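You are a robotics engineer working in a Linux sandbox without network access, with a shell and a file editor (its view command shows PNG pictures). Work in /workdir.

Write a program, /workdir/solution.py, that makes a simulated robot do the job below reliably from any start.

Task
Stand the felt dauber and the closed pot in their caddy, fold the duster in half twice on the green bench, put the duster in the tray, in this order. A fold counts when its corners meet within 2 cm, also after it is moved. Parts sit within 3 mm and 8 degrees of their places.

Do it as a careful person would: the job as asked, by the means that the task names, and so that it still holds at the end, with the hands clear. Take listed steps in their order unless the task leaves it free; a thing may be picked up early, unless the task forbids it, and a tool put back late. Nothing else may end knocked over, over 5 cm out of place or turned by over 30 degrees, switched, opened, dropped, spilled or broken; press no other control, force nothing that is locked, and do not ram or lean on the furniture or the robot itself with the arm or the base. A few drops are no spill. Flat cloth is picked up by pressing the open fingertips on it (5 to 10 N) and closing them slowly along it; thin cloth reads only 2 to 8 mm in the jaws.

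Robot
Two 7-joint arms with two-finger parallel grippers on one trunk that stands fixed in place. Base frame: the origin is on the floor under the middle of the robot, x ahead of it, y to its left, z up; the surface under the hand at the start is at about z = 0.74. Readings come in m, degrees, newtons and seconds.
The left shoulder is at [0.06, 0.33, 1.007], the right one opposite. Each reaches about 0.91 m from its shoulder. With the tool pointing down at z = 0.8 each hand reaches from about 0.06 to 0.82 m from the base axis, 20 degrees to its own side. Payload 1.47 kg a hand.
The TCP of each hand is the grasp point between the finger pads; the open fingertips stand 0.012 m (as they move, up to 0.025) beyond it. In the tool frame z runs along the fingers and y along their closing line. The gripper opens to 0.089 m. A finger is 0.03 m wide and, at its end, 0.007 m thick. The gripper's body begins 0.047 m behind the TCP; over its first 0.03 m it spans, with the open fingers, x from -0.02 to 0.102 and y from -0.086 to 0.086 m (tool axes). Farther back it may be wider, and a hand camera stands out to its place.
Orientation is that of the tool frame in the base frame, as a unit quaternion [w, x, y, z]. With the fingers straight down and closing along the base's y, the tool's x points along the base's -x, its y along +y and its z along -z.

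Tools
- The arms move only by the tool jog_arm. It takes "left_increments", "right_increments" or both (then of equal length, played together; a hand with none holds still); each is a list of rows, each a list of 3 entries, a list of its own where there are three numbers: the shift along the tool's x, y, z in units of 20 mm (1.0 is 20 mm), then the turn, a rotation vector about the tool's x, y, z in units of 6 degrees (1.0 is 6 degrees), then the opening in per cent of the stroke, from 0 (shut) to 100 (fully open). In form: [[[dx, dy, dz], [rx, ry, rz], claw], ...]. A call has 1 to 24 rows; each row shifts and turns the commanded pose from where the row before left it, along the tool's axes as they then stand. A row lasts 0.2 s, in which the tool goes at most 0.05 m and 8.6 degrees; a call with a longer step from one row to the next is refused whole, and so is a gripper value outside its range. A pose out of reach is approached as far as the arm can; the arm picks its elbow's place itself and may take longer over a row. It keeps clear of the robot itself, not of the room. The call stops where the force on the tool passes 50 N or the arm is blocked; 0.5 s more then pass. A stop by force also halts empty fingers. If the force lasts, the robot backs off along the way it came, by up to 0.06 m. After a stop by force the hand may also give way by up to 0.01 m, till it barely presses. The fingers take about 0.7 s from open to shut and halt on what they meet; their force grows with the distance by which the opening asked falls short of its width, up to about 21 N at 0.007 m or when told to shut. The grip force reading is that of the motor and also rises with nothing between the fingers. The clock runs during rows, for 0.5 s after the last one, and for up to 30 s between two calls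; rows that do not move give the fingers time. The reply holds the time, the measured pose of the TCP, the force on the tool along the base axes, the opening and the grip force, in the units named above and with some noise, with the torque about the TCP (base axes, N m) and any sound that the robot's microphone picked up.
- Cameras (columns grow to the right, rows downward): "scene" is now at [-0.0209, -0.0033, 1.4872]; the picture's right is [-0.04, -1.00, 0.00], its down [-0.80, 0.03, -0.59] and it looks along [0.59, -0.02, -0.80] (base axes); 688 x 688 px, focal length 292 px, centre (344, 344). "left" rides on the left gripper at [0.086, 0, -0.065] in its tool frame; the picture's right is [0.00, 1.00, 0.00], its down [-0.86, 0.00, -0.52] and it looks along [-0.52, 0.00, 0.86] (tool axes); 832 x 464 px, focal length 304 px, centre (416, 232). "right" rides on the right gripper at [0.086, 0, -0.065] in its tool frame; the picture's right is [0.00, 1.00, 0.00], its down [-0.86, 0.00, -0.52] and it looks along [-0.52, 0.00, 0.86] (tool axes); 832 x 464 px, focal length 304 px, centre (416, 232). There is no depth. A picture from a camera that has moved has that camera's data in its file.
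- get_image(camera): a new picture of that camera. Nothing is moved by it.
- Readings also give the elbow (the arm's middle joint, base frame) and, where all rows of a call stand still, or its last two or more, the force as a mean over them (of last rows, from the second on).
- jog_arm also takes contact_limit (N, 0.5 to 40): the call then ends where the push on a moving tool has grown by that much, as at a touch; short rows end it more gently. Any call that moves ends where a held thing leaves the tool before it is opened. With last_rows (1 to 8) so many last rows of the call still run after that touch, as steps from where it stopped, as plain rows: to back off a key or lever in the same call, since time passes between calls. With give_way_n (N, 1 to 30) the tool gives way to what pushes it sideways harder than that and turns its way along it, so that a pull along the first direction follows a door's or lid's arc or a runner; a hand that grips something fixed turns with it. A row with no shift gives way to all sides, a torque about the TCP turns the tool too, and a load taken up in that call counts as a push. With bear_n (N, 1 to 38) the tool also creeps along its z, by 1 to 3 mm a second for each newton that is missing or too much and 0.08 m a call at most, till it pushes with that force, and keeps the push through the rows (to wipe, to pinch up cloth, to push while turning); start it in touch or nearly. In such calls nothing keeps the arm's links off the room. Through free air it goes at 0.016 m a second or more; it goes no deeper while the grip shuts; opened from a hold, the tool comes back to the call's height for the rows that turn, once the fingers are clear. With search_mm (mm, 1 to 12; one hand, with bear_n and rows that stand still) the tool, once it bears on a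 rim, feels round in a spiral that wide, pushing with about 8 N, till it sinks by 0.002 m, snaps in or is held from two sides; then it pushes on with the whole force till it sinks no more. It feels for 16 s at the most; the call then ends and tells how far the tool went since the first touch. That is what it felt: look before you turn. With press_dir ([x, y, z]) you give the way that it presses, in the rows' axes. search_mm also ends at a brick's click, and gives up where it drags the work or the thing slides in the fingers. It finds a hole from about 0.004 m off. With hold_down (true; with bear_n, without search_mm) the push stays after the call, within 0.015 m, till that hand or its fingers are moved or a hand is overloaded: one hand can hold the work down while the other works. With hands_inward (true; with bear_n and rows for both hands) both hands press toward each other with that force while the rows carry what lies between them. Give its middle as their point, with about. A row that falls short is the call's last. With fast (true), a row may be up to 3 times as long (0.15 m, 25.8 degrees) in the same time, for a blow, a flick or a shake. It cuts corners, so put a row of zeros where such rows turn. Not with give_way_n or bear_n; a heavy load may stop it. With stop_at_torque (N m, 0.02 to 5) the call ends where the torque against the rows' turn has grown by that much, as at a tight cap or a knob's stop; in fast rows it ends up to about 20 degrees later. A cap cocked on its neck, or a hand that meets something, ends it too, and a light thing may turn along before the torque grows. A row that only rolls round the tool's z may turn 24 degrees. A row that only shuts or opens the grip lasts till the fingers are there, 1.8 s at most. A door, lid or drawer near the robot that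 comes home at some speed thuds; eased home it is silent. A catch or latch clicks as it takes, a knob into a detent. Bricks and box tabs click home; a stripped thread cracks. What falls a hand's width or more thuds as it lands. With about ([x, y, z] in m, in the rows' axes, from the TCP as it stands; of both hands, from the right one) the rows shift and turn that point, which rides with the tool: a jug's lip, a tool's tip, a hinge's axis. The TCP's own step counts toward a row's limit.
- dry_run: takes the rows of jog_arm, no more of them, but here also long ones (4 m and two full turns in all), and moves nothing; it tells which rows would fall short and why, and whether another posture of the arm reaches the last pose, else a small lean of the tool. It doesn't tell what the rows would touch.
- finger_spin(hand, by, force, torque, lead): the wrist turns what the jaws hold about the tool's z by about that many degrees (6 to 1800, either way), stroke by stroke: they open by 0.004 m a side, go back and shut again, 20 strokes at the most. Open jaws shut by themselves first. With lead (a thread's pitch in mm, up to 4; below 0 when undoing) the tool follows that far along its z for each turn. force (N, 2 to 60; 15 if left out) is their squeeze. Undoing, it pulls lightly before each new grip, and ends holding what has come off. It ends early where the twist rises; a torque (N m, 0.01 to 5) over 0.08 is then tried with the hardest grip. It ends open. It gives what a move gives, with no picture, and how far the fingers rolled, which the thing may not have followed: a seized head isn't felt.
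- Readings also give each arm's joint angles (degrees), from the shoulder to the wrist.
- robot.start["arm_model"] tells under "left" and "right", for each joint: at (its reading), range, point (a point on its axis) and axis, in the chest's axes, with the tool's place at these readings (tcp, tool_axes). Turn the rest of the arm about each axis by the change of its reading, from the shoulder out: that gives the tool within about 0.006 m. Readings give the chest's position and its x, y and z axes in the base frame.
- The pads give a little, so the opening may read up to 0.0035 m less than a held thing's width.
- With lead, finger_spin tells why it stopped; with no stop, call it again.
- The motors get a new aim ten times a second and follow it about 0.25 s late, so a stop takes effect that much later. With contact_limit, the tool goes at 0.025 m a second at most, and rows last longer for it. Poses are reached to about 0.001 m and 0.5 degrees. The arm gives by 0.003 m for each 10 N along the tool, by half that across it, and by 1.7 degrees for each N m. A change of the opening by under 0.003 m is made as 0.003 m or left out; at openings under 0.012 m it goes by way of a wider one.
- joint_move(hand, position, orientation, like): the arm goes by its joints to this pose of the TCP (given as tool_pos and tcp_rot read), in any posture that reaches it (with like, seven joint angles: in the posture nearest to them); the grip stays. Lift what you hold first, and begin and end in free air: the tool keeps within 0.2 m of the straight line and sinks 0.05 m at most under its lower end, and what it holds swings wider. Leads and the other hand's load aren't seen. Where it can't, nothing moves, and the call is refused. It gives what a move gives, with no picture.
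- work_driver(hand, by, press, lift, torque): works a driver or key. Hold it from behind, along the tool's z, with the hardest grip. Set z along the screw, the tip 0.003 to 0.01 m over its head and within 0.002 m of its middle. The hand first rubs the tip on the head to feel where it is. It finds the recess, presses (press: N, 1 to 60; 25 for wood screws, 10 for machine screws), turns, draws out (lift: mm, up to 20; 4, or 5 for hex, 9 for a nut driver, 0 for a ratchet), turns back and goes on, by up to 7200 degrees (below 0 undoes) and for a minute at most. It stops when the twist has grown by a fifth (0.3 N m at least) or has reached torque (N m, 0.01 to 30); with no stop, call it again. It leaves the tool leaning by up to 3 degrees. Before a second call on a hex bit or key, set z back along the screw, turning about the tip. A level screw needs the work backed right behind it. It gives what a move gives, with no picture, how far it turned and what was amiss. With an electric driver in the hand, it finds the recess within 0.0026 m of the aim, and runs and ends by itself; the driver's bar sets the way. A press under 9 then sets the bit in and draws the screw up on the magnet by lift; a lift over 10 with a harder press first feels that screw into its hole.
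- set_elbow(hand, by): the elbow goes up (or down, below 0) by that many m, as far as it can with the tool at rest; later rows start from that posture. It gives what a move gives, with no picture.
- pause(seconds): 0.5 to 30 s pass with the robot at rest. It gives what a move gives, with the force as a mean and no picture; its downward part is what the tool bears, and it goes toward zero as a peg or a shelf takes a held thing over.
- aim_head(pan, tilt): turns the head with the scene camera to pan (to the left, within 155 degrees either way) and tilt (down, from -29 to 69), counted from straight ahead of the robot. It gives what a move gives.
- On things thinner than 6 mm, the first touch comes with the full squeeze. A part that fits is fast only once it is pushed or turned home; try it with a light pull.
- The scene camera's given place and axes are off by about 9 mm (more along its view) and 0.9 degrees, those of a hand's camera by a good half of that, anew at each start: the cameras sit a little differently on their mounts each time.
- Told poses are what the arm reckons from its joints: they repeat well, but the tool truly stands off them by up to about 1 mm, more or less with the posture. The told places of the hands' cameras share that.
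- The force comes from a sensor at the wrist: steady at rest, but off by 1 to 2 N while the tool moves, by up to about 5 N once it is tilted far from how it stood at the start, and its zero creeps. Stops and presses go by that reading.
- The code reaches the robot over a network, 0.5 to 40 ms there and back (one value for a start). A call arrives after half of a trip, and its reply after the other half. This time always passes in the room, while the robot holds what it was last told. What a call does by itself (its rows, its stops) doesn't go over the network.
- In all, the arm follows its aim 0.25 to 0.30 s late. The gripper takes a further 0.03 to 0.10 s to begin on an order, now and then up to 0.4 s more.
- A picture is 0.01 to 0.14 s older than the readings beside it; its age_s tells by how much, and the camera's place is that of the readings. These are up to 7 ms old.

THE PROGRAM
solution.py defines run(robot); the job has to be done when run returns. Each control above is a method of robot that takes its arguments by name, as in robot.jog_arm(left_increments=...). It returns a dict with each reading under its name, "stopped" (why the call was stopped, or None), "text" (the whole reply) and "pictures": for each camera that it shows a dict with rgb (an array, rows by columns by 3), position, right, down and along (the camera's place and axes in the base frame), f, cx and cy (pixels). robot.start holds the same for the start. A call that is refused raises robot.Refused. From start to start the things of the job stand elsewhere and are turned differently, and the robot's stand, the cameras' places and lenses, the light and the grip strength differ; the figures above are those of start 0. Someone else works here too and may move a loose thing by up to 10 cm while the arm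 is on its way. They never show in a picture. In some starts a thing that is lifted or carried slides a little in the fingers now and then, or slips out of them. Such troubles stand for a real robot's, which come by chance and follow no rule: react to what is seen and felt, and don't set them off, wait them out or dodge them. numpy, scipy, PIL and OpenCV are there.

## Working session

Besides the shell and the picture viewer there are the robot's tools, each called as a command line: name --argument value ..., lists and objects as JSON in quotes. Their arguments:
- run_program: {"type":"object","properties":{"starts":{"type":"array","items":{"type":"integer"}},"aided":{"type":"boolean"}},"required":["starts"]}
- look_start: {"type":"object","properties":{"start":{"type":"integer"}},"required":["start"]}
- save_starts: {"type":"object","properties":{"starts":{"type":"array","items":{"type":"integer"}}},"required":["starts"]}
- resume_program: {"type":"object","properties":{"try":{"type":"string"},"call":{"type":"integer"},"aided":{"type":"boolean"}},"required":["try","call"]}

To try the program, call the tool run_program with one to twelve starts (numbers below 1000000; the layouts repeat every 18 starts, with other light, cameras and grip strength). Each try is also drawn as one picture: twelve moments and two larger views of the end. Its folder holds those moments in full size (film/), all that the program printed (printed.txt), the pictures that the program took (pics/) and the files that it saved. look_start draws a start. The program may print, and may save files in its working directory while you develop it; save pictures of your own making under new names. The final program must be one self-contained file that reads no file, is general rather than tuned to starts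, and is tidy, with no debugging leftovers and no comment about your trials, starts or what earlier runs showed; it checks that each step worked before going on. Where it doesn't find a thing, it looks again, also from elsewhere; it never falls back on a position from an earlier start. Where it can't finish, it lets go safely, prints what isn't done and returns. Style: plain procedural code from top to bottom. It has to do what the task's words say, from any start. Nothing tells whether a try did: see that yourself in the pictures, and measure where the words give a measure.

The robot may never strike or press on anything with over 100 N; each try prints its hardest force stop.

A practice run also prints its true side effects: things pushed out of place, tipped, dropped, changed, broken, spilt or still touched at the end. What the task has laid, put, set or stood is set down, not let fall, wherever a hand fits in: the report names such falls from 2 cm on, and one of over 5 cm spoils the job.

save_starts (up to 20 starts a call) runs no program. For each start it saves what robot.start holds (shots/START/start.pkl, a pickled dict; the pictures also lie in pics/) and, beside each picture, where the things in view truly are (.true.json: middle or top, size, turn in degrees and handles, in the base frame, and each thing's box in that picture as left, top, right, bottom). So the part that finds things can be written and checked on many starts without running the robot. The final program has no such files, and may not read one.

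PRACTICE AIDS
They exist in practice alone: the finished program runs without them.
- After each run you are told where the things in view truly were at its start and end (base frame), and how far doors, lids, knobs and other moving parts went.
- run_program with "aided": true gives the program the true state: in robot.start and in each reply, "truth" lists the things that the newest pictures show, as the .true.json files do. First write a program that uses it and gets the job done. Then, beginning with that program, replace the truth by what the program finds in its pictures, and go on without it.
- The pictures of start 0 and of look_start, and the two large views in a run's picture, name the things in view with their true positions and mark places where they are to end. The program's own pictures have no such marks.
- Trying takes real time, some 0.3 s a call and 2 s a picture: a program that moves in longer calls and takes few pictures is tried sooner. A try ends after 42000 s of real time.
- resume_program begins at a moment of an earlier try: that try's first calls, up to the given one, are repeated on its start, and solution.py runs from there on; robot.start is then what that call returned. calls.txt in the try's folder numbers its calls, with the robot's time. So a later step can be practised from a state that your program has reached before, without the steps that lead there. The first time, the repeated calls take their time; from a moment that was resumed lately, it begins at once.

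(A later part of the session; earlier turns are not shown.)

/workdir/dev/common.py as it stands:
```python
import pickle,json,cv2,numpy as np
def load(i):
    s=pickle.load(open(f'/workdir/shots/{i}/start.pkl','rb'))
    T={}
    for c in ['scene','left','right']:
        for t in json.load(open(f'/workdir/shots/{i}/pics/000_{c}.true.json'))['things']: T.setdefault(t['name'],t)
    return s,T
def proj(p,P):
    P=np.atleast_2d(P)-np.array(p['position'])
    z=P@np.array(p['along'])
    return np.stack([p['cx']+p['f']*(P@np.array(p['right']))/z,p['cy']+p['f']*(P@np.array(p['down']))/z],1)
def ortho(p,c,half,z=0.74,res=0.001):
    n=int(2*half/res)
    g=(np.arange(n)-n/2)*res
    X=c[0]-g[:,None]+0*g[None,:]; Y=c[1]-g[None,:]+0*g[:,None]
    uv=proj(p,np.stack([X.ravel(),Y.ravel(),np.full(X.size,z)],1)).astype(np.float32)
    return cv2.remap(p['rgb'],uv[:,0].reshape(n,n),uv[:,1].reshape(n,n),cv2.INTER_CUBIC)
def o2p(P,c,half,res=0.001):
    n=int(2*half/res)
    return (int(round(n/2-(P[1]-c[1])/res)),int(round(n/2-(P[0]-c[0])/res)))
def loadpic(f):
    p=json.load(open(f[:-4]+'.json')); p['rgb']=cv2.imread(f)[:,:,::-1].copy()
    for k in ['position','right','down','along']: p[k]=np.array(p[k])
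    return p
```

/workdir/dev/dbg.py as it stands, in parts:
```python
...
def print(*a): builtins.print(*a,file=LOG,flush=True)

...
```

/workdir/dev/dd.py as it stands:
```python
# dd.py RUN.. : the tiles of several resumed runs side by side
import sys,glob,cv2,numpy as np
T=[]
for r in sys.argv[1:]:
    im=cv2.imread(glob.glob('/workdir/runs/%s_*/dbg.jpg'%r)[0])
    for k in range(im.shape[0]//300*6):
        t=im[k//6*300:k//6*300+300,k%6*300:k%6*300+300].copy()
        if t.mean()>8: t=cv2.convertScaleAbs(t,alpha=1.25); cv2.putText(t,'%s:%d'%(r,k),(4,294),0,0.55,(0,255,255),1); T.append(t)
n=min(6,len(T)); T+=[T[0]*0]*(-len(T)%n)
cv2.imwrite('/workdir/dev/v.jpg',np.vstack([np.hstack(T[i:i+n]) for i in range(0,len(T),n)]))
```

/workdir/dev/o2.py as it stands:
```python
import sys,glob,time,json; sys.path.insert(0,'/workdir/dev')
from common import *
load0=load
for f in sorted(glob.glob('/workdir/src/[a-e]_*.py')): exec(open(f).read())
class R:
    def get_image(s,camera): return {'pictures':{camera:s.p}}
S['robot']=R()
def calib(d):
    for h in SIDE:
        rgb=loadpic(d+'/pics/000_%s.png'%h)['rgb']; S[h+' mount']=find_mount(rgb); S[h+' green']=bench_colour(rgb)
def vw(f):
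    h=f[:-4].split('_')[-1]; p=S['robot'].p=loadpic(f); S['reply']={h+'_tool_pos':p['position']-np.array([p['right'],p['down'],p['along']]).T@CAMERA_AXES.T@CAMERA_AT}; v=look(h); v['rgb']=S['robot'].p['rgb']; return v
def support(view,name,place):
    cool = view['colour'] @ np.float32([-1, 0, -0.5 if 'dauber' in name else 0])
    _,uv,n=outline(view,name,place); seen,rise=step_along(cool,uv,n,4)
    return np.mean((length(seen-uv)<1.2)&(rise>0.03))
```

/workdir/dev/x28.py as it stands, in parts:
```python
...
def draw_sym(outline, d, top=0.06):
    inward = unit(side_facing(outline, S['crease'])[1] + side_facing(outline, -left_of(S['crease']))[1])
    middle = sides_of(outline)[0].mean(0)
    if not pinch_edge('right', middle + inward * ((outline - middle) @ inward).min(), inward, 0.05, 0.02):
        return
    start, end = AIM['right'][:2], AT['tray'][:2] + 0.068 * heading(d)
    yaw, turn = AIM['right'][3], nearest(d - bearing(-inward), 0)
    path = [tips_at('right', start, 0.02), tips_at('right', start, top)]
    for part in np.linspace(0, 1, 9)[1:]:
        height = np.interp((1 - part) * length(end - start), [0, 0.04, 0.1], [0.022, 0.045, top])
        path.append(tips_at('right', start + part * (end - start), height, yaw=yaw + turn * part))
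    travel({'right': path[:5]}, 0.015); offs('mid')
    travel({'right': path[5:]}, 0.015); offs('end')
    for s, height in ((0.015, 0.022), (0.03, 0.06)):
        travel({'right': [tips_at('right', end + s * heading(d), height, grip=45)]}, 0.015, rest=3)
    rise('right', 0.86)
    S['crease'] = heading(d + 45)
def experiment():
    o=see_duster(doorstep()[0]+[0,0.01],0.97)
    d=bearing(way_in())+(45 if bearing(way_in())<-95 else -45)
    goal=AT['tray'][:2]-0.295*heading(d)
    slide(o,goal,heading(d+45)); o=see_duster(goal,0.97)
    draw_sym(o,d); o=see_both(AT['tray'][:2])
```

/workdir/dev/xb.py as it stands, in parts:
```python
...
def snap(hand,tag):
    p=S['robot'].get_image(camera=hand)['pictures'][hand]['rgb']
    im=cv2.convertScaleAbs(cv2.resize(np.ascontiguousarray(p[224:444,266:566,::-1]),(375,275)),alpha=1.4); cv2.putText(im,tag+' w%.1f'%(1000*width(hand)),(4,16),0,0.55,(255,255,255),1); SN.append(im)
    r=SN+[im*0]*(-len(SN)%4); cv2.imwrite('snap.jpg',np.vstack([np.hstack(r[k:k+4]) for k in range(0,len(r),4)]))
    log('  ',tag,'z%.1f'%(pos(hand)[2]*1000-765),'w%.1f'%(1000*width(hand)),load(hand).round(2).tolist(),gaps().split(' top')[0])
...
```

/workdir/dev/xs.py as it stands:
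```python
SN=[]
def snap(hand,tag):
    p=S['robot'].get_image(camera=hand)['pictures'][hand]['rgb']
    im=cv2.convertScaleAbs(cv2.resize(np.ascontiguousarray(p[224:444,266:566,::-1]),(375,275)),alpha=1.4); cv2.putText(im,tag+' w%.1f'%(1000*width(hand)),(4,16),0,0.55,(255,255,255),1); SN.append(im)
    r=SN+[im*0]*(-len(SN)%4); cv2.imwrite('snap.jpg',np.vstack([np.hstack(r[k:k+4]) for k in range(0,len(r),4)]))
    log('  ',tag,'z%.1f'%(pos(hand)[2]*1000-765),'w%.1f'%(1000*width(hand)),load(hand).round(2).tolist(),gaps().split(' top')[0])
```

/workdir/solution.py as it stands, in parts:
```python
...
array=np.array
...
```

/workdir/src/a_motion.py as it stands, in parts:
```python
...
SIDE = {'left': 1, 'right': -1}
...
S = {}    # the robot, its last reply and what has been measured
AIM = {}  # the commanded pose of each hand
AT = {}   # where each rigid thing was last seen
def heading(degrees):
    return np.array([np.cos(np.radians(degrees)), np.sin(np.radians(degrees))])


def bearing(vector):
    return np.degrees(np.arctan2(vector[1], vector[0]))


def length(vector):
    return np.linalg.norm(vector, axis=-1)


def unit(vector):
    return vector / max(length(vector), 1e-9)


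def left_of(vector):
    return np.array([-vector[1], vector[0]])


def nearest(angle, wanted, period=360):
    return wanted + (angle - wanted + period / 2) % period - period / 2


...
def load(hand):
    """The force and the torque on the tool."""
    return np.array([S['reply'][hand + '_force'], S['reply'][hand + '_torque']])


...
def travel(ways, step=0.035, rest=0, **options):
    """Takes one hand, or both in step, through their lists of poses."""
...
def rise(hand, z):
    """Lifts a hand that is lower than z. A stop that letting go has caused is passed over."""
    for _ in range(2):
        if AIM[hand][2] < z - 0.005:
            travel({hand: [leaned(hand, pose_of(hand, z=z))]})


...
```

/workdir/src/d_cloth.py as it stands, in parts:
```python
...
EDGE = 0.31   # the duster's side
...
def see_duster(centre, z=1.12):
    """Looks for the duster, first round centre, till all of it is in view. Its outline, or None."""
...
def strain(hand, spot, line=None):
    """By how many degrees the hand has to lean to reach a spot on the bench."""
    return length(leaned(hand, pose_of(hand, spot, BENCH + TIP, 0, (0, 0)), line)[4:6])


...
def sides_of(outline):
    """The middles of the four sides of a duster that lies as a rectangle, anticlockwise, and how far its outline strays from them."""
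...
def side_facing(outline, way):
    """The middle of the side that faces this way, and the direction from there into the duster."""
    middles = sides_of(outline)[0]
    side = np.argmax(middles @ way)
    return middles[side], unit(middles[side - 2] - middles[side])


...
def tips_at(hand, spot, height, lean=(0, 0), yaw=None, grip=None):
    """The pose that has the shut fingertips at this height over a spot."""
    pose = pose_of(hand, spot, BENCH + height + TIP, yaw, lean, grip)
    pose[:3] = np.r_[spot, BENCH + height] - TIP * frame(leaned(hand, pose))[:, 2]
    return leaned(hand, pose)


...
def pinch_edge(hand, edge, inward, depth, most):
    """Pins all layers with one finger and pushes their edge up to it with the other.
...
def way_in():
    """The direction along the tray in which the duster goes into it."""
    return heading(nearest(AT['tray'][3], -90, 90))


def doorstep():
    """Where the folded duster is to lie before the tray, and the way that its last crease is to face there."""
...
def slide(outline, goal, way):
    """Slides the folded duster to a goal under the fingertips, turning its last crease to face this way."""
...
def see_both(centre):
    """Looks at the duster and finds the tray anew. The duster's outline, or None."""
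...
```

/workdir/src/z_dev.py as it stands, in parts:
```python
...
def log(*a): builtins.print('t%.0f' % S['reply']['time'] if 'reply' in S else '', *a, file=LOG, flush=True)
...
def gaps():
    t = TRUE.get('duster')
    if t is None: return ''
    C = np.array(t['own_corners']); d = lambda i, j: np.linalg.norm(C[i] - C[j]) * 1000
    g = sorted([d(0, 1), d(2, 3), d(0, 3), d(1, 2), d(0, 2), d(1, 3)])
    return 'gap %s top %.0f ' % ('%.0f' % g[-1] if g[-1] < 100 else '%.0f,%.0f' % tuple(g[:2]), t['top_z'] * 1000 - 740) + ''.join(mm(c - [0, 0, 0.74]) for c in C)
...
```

resume_program --try "087_start90" --call 351 --aided true

```text
start 90: the program ran to its end; ended at 703 s after 33 calls; force stops 0; side effects: none; picture: runs/095_start90/film.png
truly, at the start (base frame, m): caddy middle [0.496, -0.263, 0.748], turned -86.0 degrees; turned pot middle [0.501, -0.103, 0.759], turned -87.0 degrees; turned lid middle [0.41, -0.083, 0.756], turned -51.0 degrees; felt dauber middle [0.403, -0.231, 0.767], turned -127.0 degrees; duster middle [0.547, 0.089, 0.759], its own corners [[0.579, 0.126, 0.743], [0.646, 0.093, 0.761], [0.447, 0.03, 0.741], [0.511, 0.157, 0.744]], 25% lying open; green bench top [0.69, -0.37, 0.74], turned 180.0 degrees; tray top [0.69, -0.236, 0.745], turned -115.0 degrees; maple pillar middle [0.462, -0.423, 0.822], turned -90.0 degrees; maple pillar middle [0.462, -0.471, 0.822], turned -90.0 degrees; red candle middle [0.408, -0.423, 0.78], turned -90.0 degrees; maple pillar middle [0.462, -0.519, 0.822], turned -90.0 degrees; red candle middle [0.408, -0.471, 0.78], turned -90.0 degrees; maple pillar middle [0.462, -0.567, 0.822], turned -90.0 degrees; red candle middle [0.408, -0.519, 0.78], turned -90.0 degrees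; pillar rack middle [0.435, -0.495, 0.752], turned -90.0 degrees; red candle middle [0.408, -0.567, 0.78], turned -90.0 degrees
truly, at the end (base frame, m): caddy middle [0.497, -0.264, 0.748], turned -86.0 degrees; turned pot middle [0.495, -0.236, 0.763], turned -87.0 degrees; turned lid middle [0.496, -0.235, 0.79], turned -52.0 degrees; felt dauber middle [0.5, -0.306, 0.771], turned -126.0 degrees; duster middle [0.684, -0.241, 0.749], its own corners [[0.634, -0.146, 0.746], [0.631, -0.149, 0.746], [0.634, -0.151, 0.749], [0.642, -0.149, 0.753]], 25% lying open; green bench top [0.69, -0.37, 0.74], turned 180.0 degrees; tray top [0.69, -0.236, 0.745], turned -115.0 degrees; tray middle [0.69, -0.236, 0.755], turned -115.0 degrees; postal carton back bottom flap middle [0.441, 0.6, 0.751], turned to 0.0 degrees (shut 90.0, open 0.0); postal carton back wall middle [0.53, 0.6, 0.751], turned to 178.0 degrees (shut 90.0, open 0.0); maple pillar middle [0.462, -0.423, 0.822], turned -90.0 degrees; vane wheel middle [0.628, -0.48, 0.763], turned -90.0 degrees; red tape gun middle [0.554, 0.4, 0.769], turned 0.0 degrees; postal carton back top flap middle [0.619, 0.6, 0.751], turned to 0.0 degrees (shut 90.0, open 0.0); postal carton front bottom flap middle [0.441, 0.75, 0.742], turned to 0.0 degrees (shut 90.0, open 0.0); maple pillar middle [0.462, -0.471, 0.822], turned -90.0 degrees
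truly, parts that move: postal carton back bottom flap turns from 90 (shut) to 0 (open) degrees: 0 at the start, 0 to 0 on the way, 0 at the end; postal carton back wall turns from 90 (shut) to 0 (open) degrees: 178 at the start, 178 to 178 on the way, 178 at the end; postal carton back top flap turns from 90 (shut) to 0 (open) degrees: 0 at the start, 0 to 0 on the way, 0 at the end; postal carton front bottom flap turns from 90 (shut) to 0 (open) degrees: 0 at the start, 0 to 0 on the way, 0 at the end; postal carton left bottom flap turns from 90 (shut) to 0 (open) degrees: 0 at the start, 0 to 0 on the way, 0 at the end; postal carton left wall turns from 90 (shut) to 0 (open) degrees: 2 at the start, 2 to 2 on the way, 2 at the end
```

```bash
cd /workdir; cat runs/09[45]*/log.txt | cut -c1-130; python3 dev/dd.py 094 095
```

```text
t487 T A0.27 160x161 s6 st14,2 gap 18 top 19 (609 75 1)(615 68 2)(609 71 2)(617 60 7)
t505 SLIDE  
t517 T A0.27 160x161 s6 st12,2 gap 18 top 19 (824 81 1)(830 75 2)(824 78 2)(832 66 7)
t538  pinch_edge True d50 w2.7>2.7 gap 17
t542    mid gap 17 top 71 (728 -17 1)(734 -23 2)(728 -20 3)(737 -30 7)
t545    end gap 17 top 35 (625 -156 6)(626 -162 7)(617 -159 7)(629 -170 11)
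t554 T A0.27 162x165 s18 st14,2 gap 17 top 43 (625 -156 6)(626 -162 7)(618 -159 7)(629 -171 12)
t554  find tray (580 -244) 8 sc0.94 err(-1 2) 
t647 T A0.26 158x160 s3 st1,1 gap 13 top 25 (789 109 1)(785 112 1)(788 109 3)(792 105 9)
t661 SLIDE  
t667 T A0.26 158x161 s4 st1,1 gap 12 top 25 (570 157 1)(565 157 1)(569 157 4)(574 156 9)
t687  pinch_edge True d50 w4.5>4.5 gap 13
t690    mid gap 13 top 78 (582 28 1)(577 26 1)(581 26 4)(587 27 9)
t694    end gap 14 top 41 (635 -147 6)(631 -150 6)(635 -153 9)(643 -151 13)
t703 T A0.27 159x166 s13 st1,1 gap 13 top 31 (634 -146 6)(631 -149 6)(634 -151 9)(642 -149 13)
t703  find tray (690 -235) 65 sc0.95 err(0 1) 
```

View /workdir/dev/v.jpg

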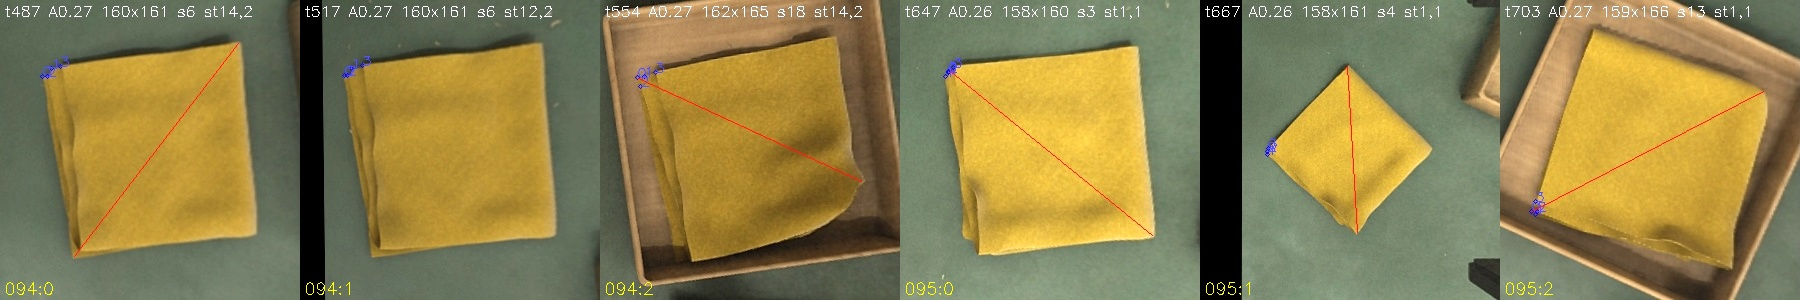

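```bash
cd /workdir; python3 - <<'EOF'
s=open('dev/x28.py').read()
s=s.replace("""    d=bearing(way_in())+(45 if bearing(way_in())<-95 else -45)
""","""    side=(1 if bearing(way_in())<-95 else -1); d=bearing(way_in())+side*20
""").replace("0.068 * heading(d)","0.072 * heading(d)")
s+="""    slide(o,AT['tray'][:2],heading(bearing(way_in())+45+45*side)); o=see_both(AT['tray'][:2])
"""
open('dev/x29.py','w').write(s)
EOF
python3 dev/resume.py 087_start91 9 x29.py
```

```text
['269 484.8 s get_image\n']
```

resume_program --try "087_start91" --call 269 --aided true

```text
start 91: the program ran to its end; ended at 558 s after 45 calls; force stops 0; side effects: none; picture: runs/096_start91/film.png
truly, at the start (base frame, m): caddy middle [0.397, -0.249, 0.748], turned -96.0 degrees; turned pot middle [0.304, -0.088, 0.759], turned -106.0 degrees; turned lid middle [0.295, -0.236, 0.756], turned -151.0 degrees; felt dauber middle [0.398, -0.358, 0.767], turned 32.0 degrees; duster middle [0.403, 0.031, 0.756], its own corners [[0.436, 0.053, 0.741], [0.491, -0.007, 0.764], [0.294, -0.011, 0.741], [0.383, 0.107, 0.741]], 26% lying open; green bench top [0.59, -0.37, 0.74], turned 180.0 degrees; tray top [0.581, -0.246, 0.745], turned -82.0 degrees; maple pillar middle [0.362, -0.423, 0.822], turned -90.0 degrees; maple pillar middle [0.362, -0.471, 0.822], turned -90.0 degrees; maple pillar middle [0.362, -0.519, 0.822], turned -90.0 degrees; maple pillar middle [0.362, -0.567, 0.822], turned -90.0 degrees; vane wheel middle [0.528, -0.48, 0.763], turned -90.0 degrees; red candle middle [0.308, -0.423, 0.78], turned -90.0 degrees; pillar rack middle [0.335, -0.495, 0.752], turned -90.0 degrees; tray middle [0.581, -0.246, 0.755], turned -82.0 degrees;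 pyramid base middle [0.495, -0.69, 0.755], turned -90.0 degrees
truly, at the end (base frame, m): caddy middle [0.397, -0.248, 0.748], turned -96.0 degrees; turned pot middle [0.4, -0.22, 0.763], turned -105.0 degrees; turned lid middle [0.401, -0.22, 0.79], turned -147.0 degrees; felt dauber middle [0.394, -0.291, 0.771], turned 32.0 degrees; duster middle [0.587, -0.256, 0.748], its own corners [[0.644, -0.163, 0.746], [0.648, -0.167, 0.747], [0.634, -0.166, 0.748], [0.644, -0.178, 0.751]], 26% lying open; green bench top [0.59, -0.37, 0.74], turned 180.0 degrees; tray top [0.58, -0.261, 0.745], turned -81.0 degrees; tray middle [0.58, -0.261, 0.755], turned -81.0 degrees; postal carton back wall middle [0.43, 0.6, 0.751], turned to 178.0 degrees (shut 90.0, open 0.0); postal carton back bottom flap middle [0.341, 0.6, 0.751], turned to 0.0 degrees (shut 90.0, open 0.0); postal carton back top flap middle [0.519, 0.6, 0.751], turned to 0.0 degrees (shut 90.0, open 0.0); maple pillar middle [0.362, -0.423, 0.822], turned -90.0 degrees; vane wheel middle [0.528, -0.48, 0.763], turned -90.0 degrees; red tape gun middle [0.454, 0.4, 0.769], turned 0.0 degrees; maple pillar middle [0.362, -0.471, 0.822], turned -90.0 degrees; postal carton front bottom flap middle [0.341, 0.75, 0.742], turned to 0.0 degrees (shut 90.0, open 0.0)
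truly, parts that move: postal carton back wall turns from 90 (shut) to 0 (open) degrees: 178 at the start, 178 to 178 on the way, 178 at the end; postal carton back bottom flap turns from 90 (shut) to 0 (open) degrees: 0 at the start, 0 to 0 on the way, 0 at the end; postal carton back top flap turns from 90 (shut) to 0 (open) degrees: 0 at the start, 0 to 0 on the way, 0 at the end; postal carton left wall turns from 90 (shut) to 0 (open) degrees: 2 at the start, 2 to 2 on the way, 2 at the end; postal carton left top flap turns from 90 (shut) to 0 (open) degrees: 0 at the start, 0 to 0 on the way, 0 at the end; postal carton front bottom flap turns from 90 (shut) to 0 (open) degrees: 0 at the start, 0 to 0 on the way, 0 at the end
```

```bash
cd /workdir; python3 dev/resume.py 087_start90 14 x29.py
```

```text
['351 644.7 s get_image\n']
```

resume_program --try "087_start90" --call 351 --aided true

```text
start 90: the program ran to its end; ended at 721 s after 45 calls; force stops 0; side effects: none; picture: runs/097_start90/film.png
truly, at the start (base frame, m): caddy middle [0.496, -0.263, 0.748], turned -86.0 degrees; turned pot middle [0.501, -0.103, 0.759], turned -87.0 degrees; turned lid middle [0.41, -0.083, 0.756], turned -51.0 degrees; felt dauber middle [0.403, -0.231, 0.767], turned -127.0 degrees; duster middle [0.547, 0.089, 0.759], its own corners [[0.579, 0.126, 0.743], [0.646, 0.093, 0.761], [0.447, 0.03, 0.741], [0.511, 0.157, 0.744]], 25% lying open; green bench top [0.69, -0.37, 0.74], turned 180.0 degrees; tray top [0.69, -0.236, 0.745], turned -115.0 degrees; maple pillar middle [0.462, -0.423, 0.822], turned -90.0 degrees; maple pillar middle [0.462, -0.471, 0.822], turned -90.0 degrees; red candle middle [0.408, -0.423, 0.78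], turned -90.0 degrees; maple pillar middle [0.462, -0.519, 0.822], turned -90.0 degrees; red candle middle [0.408, -0.471, 0.78], turned -90.0 degrees; maple pillar middle [0.462, -0.567, 0.822], turned -90.0 degrees; red candle middle [0.408, -0.519, 0.78], turned -90.0 degrees; pillar rack middle [0.435, -0.495, 0.752], turned -90.0 degrees; red candle middle [0.408, -0.567, 0.78], turned -90.0 degrees
truly, at the end (base frame, m): caddy middle [0.497, -0.264, 0.748], turned -86.0 degrees; turned pot middle [0.495, -0.236, 0.763], turned -87.0 degrees; turned lid middle [0.496, -0.235, 0.79], turned -52.0 degrees; felt dauber middle [0.5, -0.306, 0.771], turned -126.0 degrees; duster middle [0.685, -0.247, 0.749], its own corners [[0.663, -0.136, 0.747], [0.653, -0.139, 0.747], [0.636, -0.164, 0.748], [0.642, -0.161, 0.754]], 28% lying open; green bench top [0.69, -0.37, 0.74], turned 180.0 degrees; tray top [0.686, -0.252, 0.745], turned -115.0 degrees; tray middle [0.686, -0.252, 0.755], turned -115.0 degrees; postal carton back bottom flap middle [0.441, 0.6, 0.751], turned to 0.0 degrees (shut 90.0, open 0.0); postal carton back wall middle [0.53, 0.6, 0.751], turned to 178.0 degrees (shut 90.0, open 0.0); maple pillar middle [0.462, -0.423, 0.822], turned -90.0 degrees; vane wheel middle [0.628, -0.48, 0.763], turned -90.0 degrees; red tape gun middle [0.554, 0.4, 0.769], turned 0.0 degrees; maple pillar middle [0.462, -0.471, 0.822], turned -90.0 degrees; postal carton back top flap middle [0.619, 0.6, 0.751], turned to 0.0 degrees (shut 90.0, open 0.0); postal carton front bottom flap middle [0.441, 0.75, 0.742], turned to 0.0 degrees (shut 90.0, open 0.0)
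truly, parts that move: postal carton back bottom flap turns from 90 (shut) to 0 (open) degrees: 0 at the start, 0 to 0 on the way, 0 at the end; postal carton back wall turns from 90 (shut) to 0 (open) degrees: 178 at the start, 178 to 178 on the way, 178 at the end; postal carton back top flap turns from 90 (shut) to 0 (open) degrees: 0 at the start, 0 to 0 on the way, 0 at the end; postal carton front bottom flap turns from 90 (shut) to 0 (open) degrees: 0 at the start, 0 to 0 on the way, 0 at the end; postal carton left bottom flap turns from 90 (shut) to 0 (open) degrees: 0 at the start, 0 to 0 on the way, 0 at the end; postal carton left wall turns from 90 (shut) to 0 (open) degrees: 2 at the start, 2 to 2 on the way, 2 at the end
```

```bash
cd /workdir; cat runs/09[67]*/log.txt | cut -c1-130; python3 dev/dd.py 096 097
```

```text
t487 T A0.27 160x161 s6 st14,2 gap 18 top 19 (609 75 1)(615 68 2)(609 71 2)(617 60 7)
t500 SLIDE  
t506 T A0.27 160x160 s5 st13,1 gap 18 top 19 (658 150 1)(666 147 2)(659 147 2)(672 140 7)
t527  pinch_edge True d50 w2.7>2.7 gap 16
t530    mid gap 17 top 76 (606 26 1)(615 23 2)(606 22 3)(619 17 7)
t534    end gap 15 top 39 (592 -146 6)(596 -149 7)(584 -153 8)(597 -159 12)
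t542 T A0.28 163x168 s15 st12,8 gap 16 top 33 (590 -158 6)(595 -161 7)(583 -165 8)(596 -172 12)
t542  find tray (580 -259) 9 sc0.92 err(0 2) 
t553 SLIDE  
t558 T A0.28 162x166 s7 st13,8 gap 16 top 25 (644 -163 6)(648 -167 7)(634 -166 8)(644 -178 11)
t558  find tray (580 -259) 9 sc0.94 err(-0 2) 
t647 T A0.26 158x160 s3 st1,1 gap 13 top 25 (789 109 1)(785 112 1)(788 109 3)(792 105 9)
t660 SLIDE  
t666 T A0.26 158x160 s4 st1,1 gap 12 top 25 (726 164 1)(721 165 1)(725 164 4)(729 162 9)
t688  pinch_edge True d50 w2.5>2.5 gap 12
t691    mid gap 12 top 69 (699 39 1)(694 39 1)(698 37 4)(703 36 9)
t695    end gap 36 top 31 (712 -137 28)(703 -133 28)(680 -141 11)(686 -142 16)
t704 T A0.28 161x176 s16 st5,26 gap 35 top 29 (708 -152 28)(699 -148 29)(678 -154 11)(684 -154 16)
t704  find tray (686 -251) 65 sc0.93 err(0 1) 
t716 SLIDE  
t721 T A0.29 162x179 s18 st1,30 gap 39 top 25 (663 -136 7)(653 -139 7)(636 -164 8)(642 -161 14)
t721  find tray (686 -251) 65 sc0.94 err(0 1) 
```

View /workdir/dev/v.jpg

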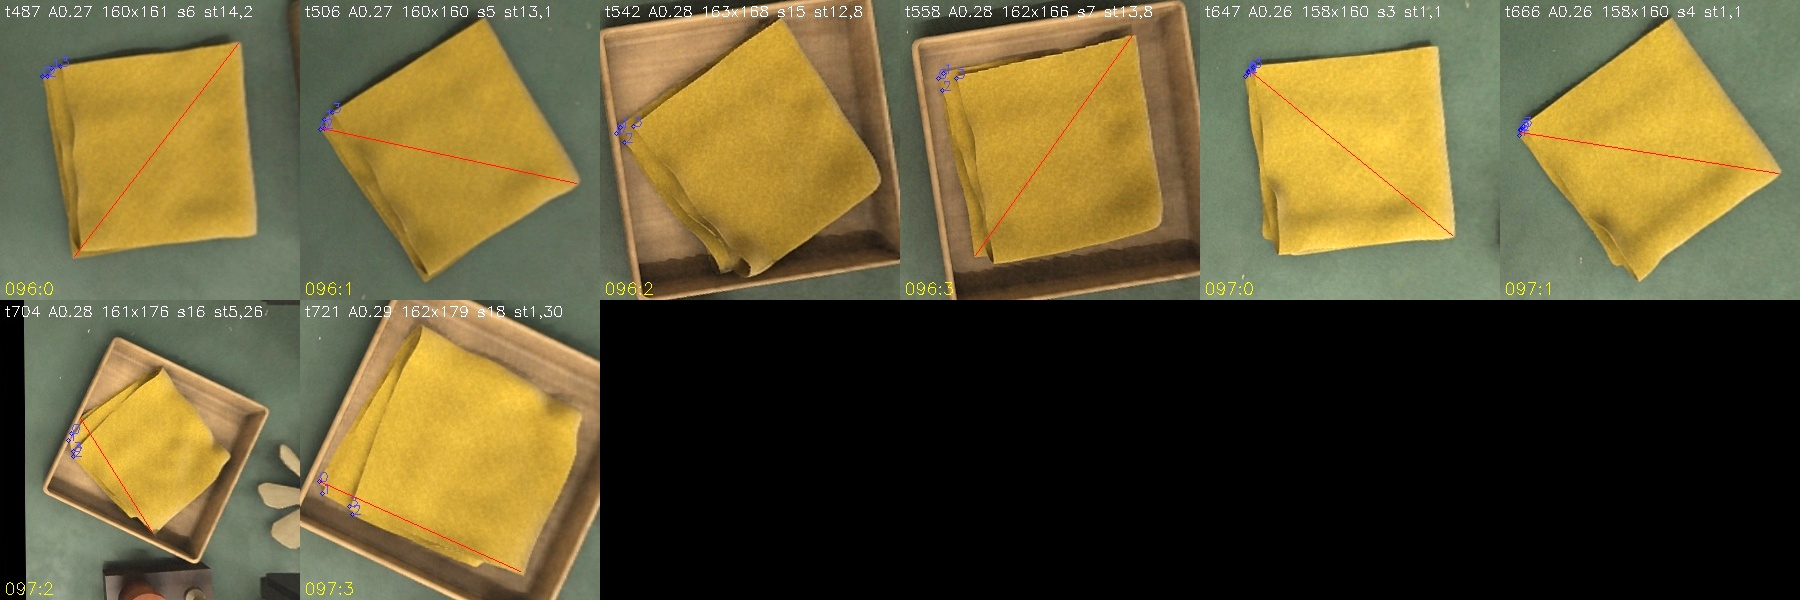

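```bash
cd /workdir; cat > dev/x30.py <<'EOF'
def offs(tag): log('  ',tag,gaps())
def lift_in(outline, side, depth=0.05):
    inward = unit(side_facing(outline, S['crease'])[1] + side_facing(outline, -left_of(S['crease']))[1])
    middle = sides_of(outline)[0].mean(0)
    if not pinch_edge('right', middle + inward * ((outline - middle) @ inward).min(), inward, depth, 0.02):
        return
    start, hang = AIM['right'][:2], EDGE / 2 ** 0.5 + 0.005 - depth
    travel({'right': [tips_at('right', start + s * inward, h) for s, h in ((0, 0.02), (0.0, 0.1), (0.02, 0.17), (0.02, 0.23))]}, 0.015)
    offs('hung'); snap('right','hung')
    outward = heading(bearing(way_in()) + 45 * side)
    yaw = AIM['right'][3] + nearest(bearing(outward) - bearing(-inward), 0)
    foot = AT['tray'][:2] - 0.112 * outward
    travel({'right': [tips_at('right', foot - 0.04 * outward, 0.23, yaw=yaw)]}, 0.015, rest=3)
    offs('over'); snap('right','over')
    travel({'right': [tips_at('right', foot + s * hang * outward, 0.005 + h * hang) for s, h in ((-0.08, 1.12), (0.17, 0.9), (0.45, 0.68))]}, 0.012)
    offs('half')
    travel({'right': [tips_at('right', foot + s * hang * outward, 0.005 + h * hang) for s, h in ((0.72, 0.42), (0.92, 0.2), (1.02, 0.1))]}, 0.012)
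    offs('laid')
    for s, height in ((0.015, 0.022), (0.025, 0.06)):
        travel({'right': [tips_at('right', foot + (hang + s) * outward, height, grip=45)]}, 0.015, rest=3)
    rise('right', 0.86)
    S['crease'] = heading(bearing(outward) + 45)
def experiment():
    o=see_duster(doorstep()[0]+[0,0.01],0.97)
    lift_in(o,-1); o=see_both(AT['tray'][:2])
EOF
cat dev/xs.py dev/x30.py > dev/xb.py; python3 dev/resume.py 087_start91 9 xb.py
```

```text
['269 484.8 s get_image\n']
```

resume_program --try "087_start91" --call 269 --aided true

```text
start 91: the program ran to its end; ended at 531 s after 27 calls; force stops 0; side effects: none; picture: runs/098_start91/film.png
truly, at the start (base frame, m): caddy middle [0.397, -0.249, 0.748], turned -96.0 degrees; turned pot middle [0.304, -0.088, 0.759], turned -106.0 degrees; turned lid middle [0.295, -0.236, 0.756], turned -151.0 degrees; felt dauber middle [0.398, -0.358, 0.767], turned 32.0 degrees; duster middle [0.403, 0.031, 0.756], its own corners [[0.436, 0.053, 0.741], [0.491, -0.007, 0.764], [0.294, -0.011, 0.741], [0.383, 0.107, 0.741]], 26% lying open; green bench top [0.59, -0.37, 0.74], turned 180.0 degrees; tray top [0.581, -0.246, 0.745], turned -82.0 degrees; maple pillar middle [0.362, -0.423, 0.822], turned -90.0 degrees; maple pillar middle [0.362, -0.471, 0.822], turned -90.0 degrees; maple pillar middle [0.362, -0.519, 0.822], turned -90.0 degrees; maple pillar middle [0.362, -0.567, 0.822], turned -90.0 degrees; vane wheel middle [0.528, -0.48, 0.763], turned -90.0 degrees; red candle middle [0.308, -0.423, 0.78], turned -90.0 degrees; pillar rack middle [0.335, -0.495, 0.752], turned -90.0 degrees; tray middle [0.581, -0.246, 0.755], turned -82.0 degrees; pyramid base middle [0.495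, -0.69, 0.755], turned -90.0 degrees
truly, at the end (base frame, m): caddy middle [0.397, -0.248, 0.748], turned -96.0 degrees; turned pot middle [0.4, -0.22, 0.763], turned -105.0 degrees; turned lid middle [0.401, -0.22, 0.79], turned -147.0 degrees; felt dauber middle [0.394, -0.291, 0.771], turned 32.0 degrees; duster middle [0.574, -0.246, 0.753], its own corners [[0.638, -0.172, 0.746], [0.644, -0.16, 0.749], [0.629, -0.167, 0.748], [0.63, -0.166, 0.752]], 26% lying open; green bench top [0.59, -0.37, 0.74], turned 180.0 degrees; tray top [0.581, -0.246, 0.745], turned -82.0 degrees; tray middle [0.581, -0.246, 0.755], turned -82.0 degrees; postal carton back wall middle [0.43, 0.6, 0.751], turned to 178.0 degrees (shut 90.0, open 0.0); postal carton back bottom flap middle [0.341, 0.6, 0.751], turned to 0.0 degrees (shut 90.0, open 0.0); postal carton back top flap middle [0.519, 0.6, 0.751], turned to 0.0 degrees (shut 90.0, open 0.0); red tape gun middle [0.454, 0.4, 0.769], turned 0.0 degrees; maple pillar middle [0.362, -0.423, 0.822], turned -90.0 degrees; vane wheel middle [0.528, -0.48, 0.763], turned -90.0 degrees; maple pillar middle [0.362, -0.471, 0.822], turned -90.0 degrees; postal carton front bottom flap middle [0.341, 0.75, 0.742], turned to 0.0 degrees (shut 90.0, open 0.0)
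truly, parts that move: postal carton back wall turns from 90 (shut) to 0 (open) degrees: 178 at the start, 178 to 178 on the way, 178 at the end; postal carton back bottom flap turns from 90 (shut) to 0 (open) degrees: 0 at the start, 0 to 0 on the way, 0 at the end; postal carton back top flap turns from 90 (shut) to 0 (open) degrees: 0 at the start, 0 to 0 on the way, 0 at the end; postal carton left wall turns from 90 (shut) to 0 (open) degrees: 2 at the start, 2 to 2 on the way, 2 at the end; postal carton left top flap turns from 90 (shut) to 0 (open) degrees: 0 at the start, 0 to 0 on the way, 0 at the end; postal carton right wall turns from 90 (shut) to 0 (open) degrees: 2 at the start, 2 to 2 on the way, 2 at the end; postal carton right bottom flap turns from 90 (shut) to 0 (open) degrees: -0 at the start, -0 to -0 on the way, -0 at the end; postal carton front top flap turns from 90 (shut) to 0 (open) degrees: 0 at the start, 0 to 0 on the way, 0 at the end
```

```bash
cd /workdir; python3 dev/resume.py 087_start90 14 xb.py
```

```text
['351 644.7 s get_image\n']
```

resume_program --try "087_start90" --call 351 --aided true

```text
start 90: the program ran to its end; ended at 694 s after 27 calls; force stops 0; side effects: none; picture: runs/099_start90/film.png
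truly, at the start (base frame, m): caddy middle [0.496, -0.263, 0.748], turned -86.0 degrees; turned pot middle [0.501, -0.103, 0.759], turned -87.0 degrees; turned lid middle [0.41, -0.083, 0.756], turned -51.0 degrees; felt dauber middle [0.403, -0.231, 0.767], turned -127.0 degrees; duster middle [0.547, 0.089, 0.759], its own corners [[0.579, 0.126, 0.743], [0.646, 0.093, 0.761], [0.447, 0.03, 0.741], [0.511, 0.157, 0.744]], 25% lying open; green bench top [0.69, -0.37, 0.74], turned 180.0 degrees; tray top [0.69, -0.236, 0.745], turned -115.0 degrees; maple pillar middle [0.462, -0.423, 0.822], turned -90.0 degrees; maple pillar middle [0.462, -0.471, 0.822], turned -90.0 degrees; red candle middle [0.408, -0.423, 0.78], turned -90.0 degrees; maple pillar middle [0.462, -0.519, 0.822], turned -90.0 degrees; red candle middle [0.408, -0.471, 0.78], turned -90.0 degrees; maple pillar middle [0.462, -0.567, 0.822], turned -90.0 degrees; red candle middle [0.408, -0.519, 0.78], turned -90.0 degrees; pillar rack middle [0.435, -0.495, 0.752], turned -90.0 degrees; red candle middle [0.408, -0.567, 0.78], turned -90.0 degrees
truly, at the end (base frame, m): caddy middle [0.497, -0.264, 0.748], turned -86.0 degrees; turned pot middle [0.495, -0.236, 0.763], turned -87.0 degrees; turned lid middle [0.496, -0.235, 0.79], turned -52.0 degrees; felt dauber middle [0.5, -0.306, 0.771], turned -126.0 degrees; duster middle [0.689, -0.232, 0.751], its own corners [[0.789, -0.205, 0.746], [0.791, -0.187, 0.746], [0.773, -0.178, 0.751], [0.782, -0.199, 0.753]], 26% lying open; green bench top [0.69, -0.37, 0.74], turned 180.0 degrees; tray top [0.69, -0.236, 0.745], turned -115.0 degrees; tray middle [0.69, -0.236, 0.755], turned -115.0 degrees; postal carton back bottom flap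 middle [0.441, 0.6, 0.751], turned to 0.0 degrees (shut 90.0, open 0.0); postal carton back wall middle [0.53, 0.6, 0.751], turned to 178.0 degrees (shut 90.0, open 0.0); maple pillar middle [0.462, -0.423, 0.822], turned -90.0 degrees; vane wheel middle [0.628, -0.48, 0.763], turned -90.0 degrees; red tape gun middle [0.554, 0.4, 0.769], turned 0.0 degrees; postal carton back top flap middle [0.619, 0.6, 0.751], turned to 0.0 degrees (shut 90.0, open 0.0); postal carton front bottom flap middle [0.441, 0.75, 0.742], turned to 0.0 degrees (shut 90.0, open 0.0); postal carton left bottom flap middle [0.445, 0.78, 0.748], turned to 0.0 degrees (shut 90.0, open 0.0)
truly, parts that move: postal carton back bottom flap turns from 90 (shut) to 0 (open) degrees: 0 at the start, 0 to 0 on the way, 0 at the end; postal carton back wall turns from 90 (shut) to 0 (open) degrees: 178 at the start, 178 to 178 on the way, 178 at the end; postal carton back top flap turns from 90 (shut) to 0 (open) degrees: 0 at the start, 0 to 0 on the way, 0 at the end; postal carton front bottom flap turns from 90 (shut) to 0 (open) degrees: 0 at the start, 0 to 0 on the way, 0 at the end; postal carton left bottom flap turns from 90 (shut) to 0 (open) degrees: 0 at the start, 0 to 0 on the way, 0 at the end; postal carton left wall turns from 90 (shut) to 0 (open) degrees: 2 at the start, 2 to 2 on the way, 2 at the end; postal carton right bottom flap turns from 90 (shut) to 0 (open) degrees: -0 at the start, -0 to -0 on the way, -0 at the end; postal carton right top flap turns from 90 (shut) to 0 (open) degrees: -0 at the start, -0 to -0 on the way, -0 at the end
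```

```bash
cd /workdir; cat runs/09[89]*/log.txt | grep -v ' z[0-9]' | cut -c1-130; python3 dev/dd.py 098 099
```

```text
t487 T A0.27 160x161 s6 st14,2 gap 18 top 19 (609 75 1)(615 68 2)(609 71 2)(617 60 7)
t508  pinch_edge True d50 w2.7>2.7 gap 17
t511    hung gap 41 top 247 (515 -56 41)(519 -56 40)(524 -36 62)(525 -24 65)
t515    over gap 40 top 247 (667 -133 42)(669 -132 39)(670 -114 62)(669 -101 65)
t518    half gap 26 top 141 (644 -171 5)(665 -158 8)(652 -162 7)(650 -146 8)
t522    laid gap 18 top 41 (638 -172 6)(644 -160 9)(628 -167 7)(630 -167 11)
t531 T A0.28 163x169 s9 st8,14 gap 17 top 38 (638 -172 6)(644 -160 9)(629 -167 8)(630 -166 12)
t531  find tray (581 -244) 8 sc0.94 err(-0 2) 
t647 T A0.26 158x160 s3 st1,1 gap 13 top 25 (789 109 1)(785 112 1)(788 109 3)(792 105 9)
t668  pinch_edge True d50 w4.5>4.5 gap 12
t672    hung gap 26 top 245 (716 -12 43)(709 -4 40)(707 6 54)(725 3 59)
t676    over gap 30 top 241 (850 -196 41)(849 -183 36)(851 -168 52)(866 -187 59)
t680    half gap 35 top 139 (843 -199 30)(849 -178 29)(834 -166 35)(844 -184 38)
t683    laid gap 32 top 39 (789 -205 6)(790 -187 6)(771 -179 11)(781 -199 13)
t694 T A0.28 166x167 s17 st14,6 gap 32 top 38 (789 -205 6)(791 -187 6)(773 -178 11)(782 -199 13)
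t694  find tray (690 -235) 65 sc0.95 err(0 1) 
```

View /workdir/dev/v.jpg

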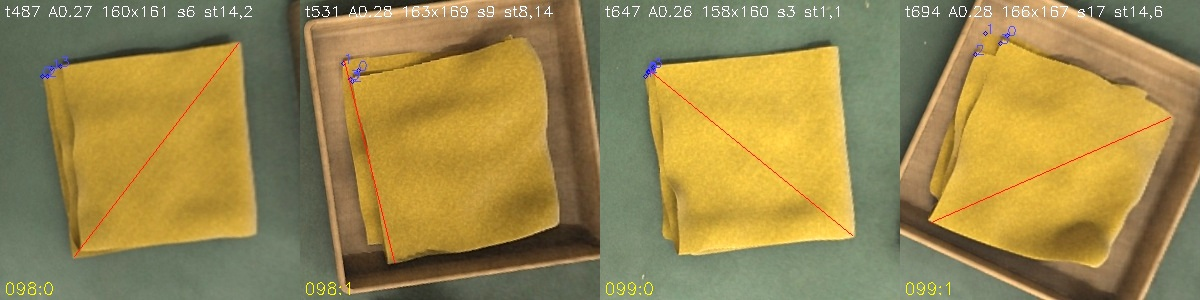

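```bash
cd /workdir/dev; cat > lay.py <<'EOF'
from o2 import *
def layout(s):
    T={}
    for f in glob.glob('/workdir/shots/%d/pics/*.true.json'%s):
        j=json.load(open(f)); j=j.get('things',j) if isinstance(j,dict) else j
        for t in j: T.setdefault(t['name'],t)
    tr=T['tray']; c=T['caddy']; p=np.array((tr.get('top') or tr['centre'])[:2]); q=np.array(c['centre'][:2])
    a=[v for k,v in tr.items() if 'turn' in k or 'yaw' in k][0]; b=[v for k,v in c.items() if 'turn' in k or 'yaw' in k][0]
    s0,_=load0(s); S.update(model=s0['arm_model'],chest=np.array(s0['chest position']))
    for h in SIDE: AIM[h]=np.array([0,0,0,0,0,0,0.])
    AT['tray']=np.r_[p,0.745,a]; AT['caddy']=np.r_[q,0.74,b]; AT['pot']=np.r_[q-0.028*heading(b),0.74,0]; AT['dauber']=np.r_[q+0.042*heading(b),0.74,0]
EOF
python3 - <<'EOF'
from lay import *
for s in range(18):
    layout(s); c=AT['tray'][:2]; out=[]
    for mode in ('straight','curved'):
      for side in (-1,1):
        d=bearing(way_in())+45*side
        for turn in range(0,100,5):
            t=np.linspace(0,1,21); a=d-side*turn*(1-t if mode=='curved' else 1+0*t); H=heading(a).T
            Q=c-0.035*H[-1]-(np.cumsum(H[::-1],0)[::-1]-H[-1])*0.285/20; M=Q+0.035*H; P=Q+0.097*H
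            N=np.c_[-H[:,1],H[:,0]]
            clear=min(length(np.r_[M+0.112*N,M-0.112*N,M+0.08*N,M-0.08*N]-AT[n][:2]).min() for n in ('pot','dauber'))
            st=(strain('right',P[0],N[0]),min(strain(h,M[0]+0.02*H[0]) for h in SIDE),max(strain('right',p) for p in P))
            if clear>0.035 and st[0]<17 and st[1]<17 and st[2]<28: out.append('%s%+d:%d'%(mode[0],side,turn)); break
    print(s,c,AT['tray'][3],out)
EOF
```

```text
0 [ 0.69  -0.236] -115.0 ['s-1:55', 's+1:0', 'c+1:0']
1 [ 0.581 -0.246] -82.0 ['s-1:0', 's+1:25', 'c-1:0']
2 [ 0.649 -0.207] -81.0 ['s-1:15', 's+1:10', 'c-1:35', 'c+1:80']
3 [ 0.589 -0.086] -80.0 ['s-1:20', 's+1:20', 'c-1:45']
4 [ 0.699 -0.222] -75.0 ['s-1:20', 's+1:15', 'c-1:55']
5 [ 0.707 -0.244] -70.0 ['s-1:15', 's+1:25', 'c-1:35']
6 [ 0.704 -0.176] -94.0 ['s-1:45', 's+1:20']
7 [ 0.563 -0.161] -93.0 ['s-1:10', 's+1:20', 'c-1:15', 'c+1:70']
8 [ 0.739 -0.306] -83.0 ['s-1:30', 's+1:15']
9 [ 0.726 -0.149] -101.0 ['s-1:60', 's+1:10']
10 [ 0.647 -0.24 ] -88.0 ['s-1:20', 's+1:20', 'c-1:50']
11 [ 0.54  -0.164] -68.0 ['s-1:0', 's+1:40', 'c-1:0']
12 [ 0.554 -0.215] -93.0 ['s-1:0', 's+1:15', 'c-1:0']
13 [ 0.554 -0.174] -108.0 ['s-1:20', 's+1:0', 'c-1:25', 'c+1:0']
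14 [ 0.576 -0.152] -98.0 ['s-1:25', 's+1:0', 'c-1:40', 'c+1:0']
15 [ 0.633 -0.104] -96.0 ['s-1:45', 's+1:0', 'c+1:0']
16 [ 0.642 -0.118] -76.0 ['s-1:25', 's+1:20', 'c-1:60']
17 [ 0.646 -0.225] -66.0 ['s-1:0', 's+1:35', 'c-1:0']
```

```bash
cd /workdir/dev; python3 - <<'EOF'
from lay import *
for s in range(18):
    layout(s); c=AT['tray'][:2]; out=[]
    for side in (-1,1):
        d=bearing(way_in())+45*side
        for turn in range(0,100,4):
            t=np.linspace(0,1,21); a=d-side*np.interp(t,[0,1],[turn,min(turn,12)]); H=heading(a).T
            Q=c-0.035*H[-1]-(np.cumsum(H[::-1],0)[::-1]-H[-1])*0.27/20; M=Q+0.035*H; P=Q+0.097*H
            N=np.c_[-H[:,1],H[:,0]]
            clear=min(length(np.r_[M+0.112*N,M-0.112*N,M+0.08*N,M-0.08*N]-AT[n][:2]).min() for n in ('pot','dauber'))
            st=(strain('right',P[0],N[0]),min(strain(h,M[0]+0.02*H[0]) for h in SIDE),max(strain('right',p) for p in P))
            if clear>0.035 and st[0]<19 and st[1]<17 and st[2]<28: out.append('%+d:%d %s'%(side,turn,M[0].round(2))); break
    print(s,c,AT['tray'][3],out)
EOF
```

```text
0 [ 0.69  -0.236] -115.0 ['+1:0 [0.6  0.02]']
1 [ 0.581 -0.246] -82.0 ['-1:0 [ 0.74 -0.03]']
2 [ 0.649 -0.207] -81.0 ['-1:12 [0.76 0.04]', '+1:12 [ 0.47 -0.01]']
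3 [ 0.589 -0.086] -80.0 ['-1:20 [0.68 0.17]']
4 [ 0.699 -0.222] -75.0 ['-1:20 [0.77 0.04]', '+1:28 [ 0.52 -0.02]']
5 [ 0.707 -0.244] -70.0 ['-1:16 [0.76 0.02]']
6 [ 0.704 -0.176] -94.0 ['+1:56 [0.65 0.08]']
7 [ 0.563 -0.161] -93.0 ['-1:4 [0.75 0.03]', '+1:32 [0.46 0.09]']
8 [ 0.739 -0.306] -83.0 ['-1:56 [ 0.78 -0.04]', '+1:44 [ 0.62 -0.07]']
9 [ 0.726 -0.149] -101.0 ['+1:12 [0.62 0.1 ]']
10 [ 0.647 -0.24 ] -88.0 ['-1:20 [ 0.77 -0.  ]', '+1:92 [0.63 0.01]']
11 [ 0.54  -0.164] -68.0 ['-1:0 [0.65 0.08]']
12 [ 0.554 -0.215] -93.0 ['-1:0 [ 0.75 -0.03]', '+1:36 [0.46 0.04]']
13 [ 0.554 -0.174] -108.0 ['-1:12 [ 0.76 -0.  ]', '+1:0 [0.43 0.07]']
14 [ 0.576 -0.152] -98.0 ['-1:16 [0.75 0.06]', '+1:0 [0.41 0.06]']
15 [ 0.633 -0.104] -96.0 ['-1:76 [0.69 0.15]', '+1:0 [0.46 0.11]']
16 [ 0.642 -0.118] -76.0 ['-1:24 [0.71 0.14]', '+1:68 [0.53 0.12]']
17 [ 0.646 -0.225] -66.0 ['-1:0 [0.74 0.03]']
```

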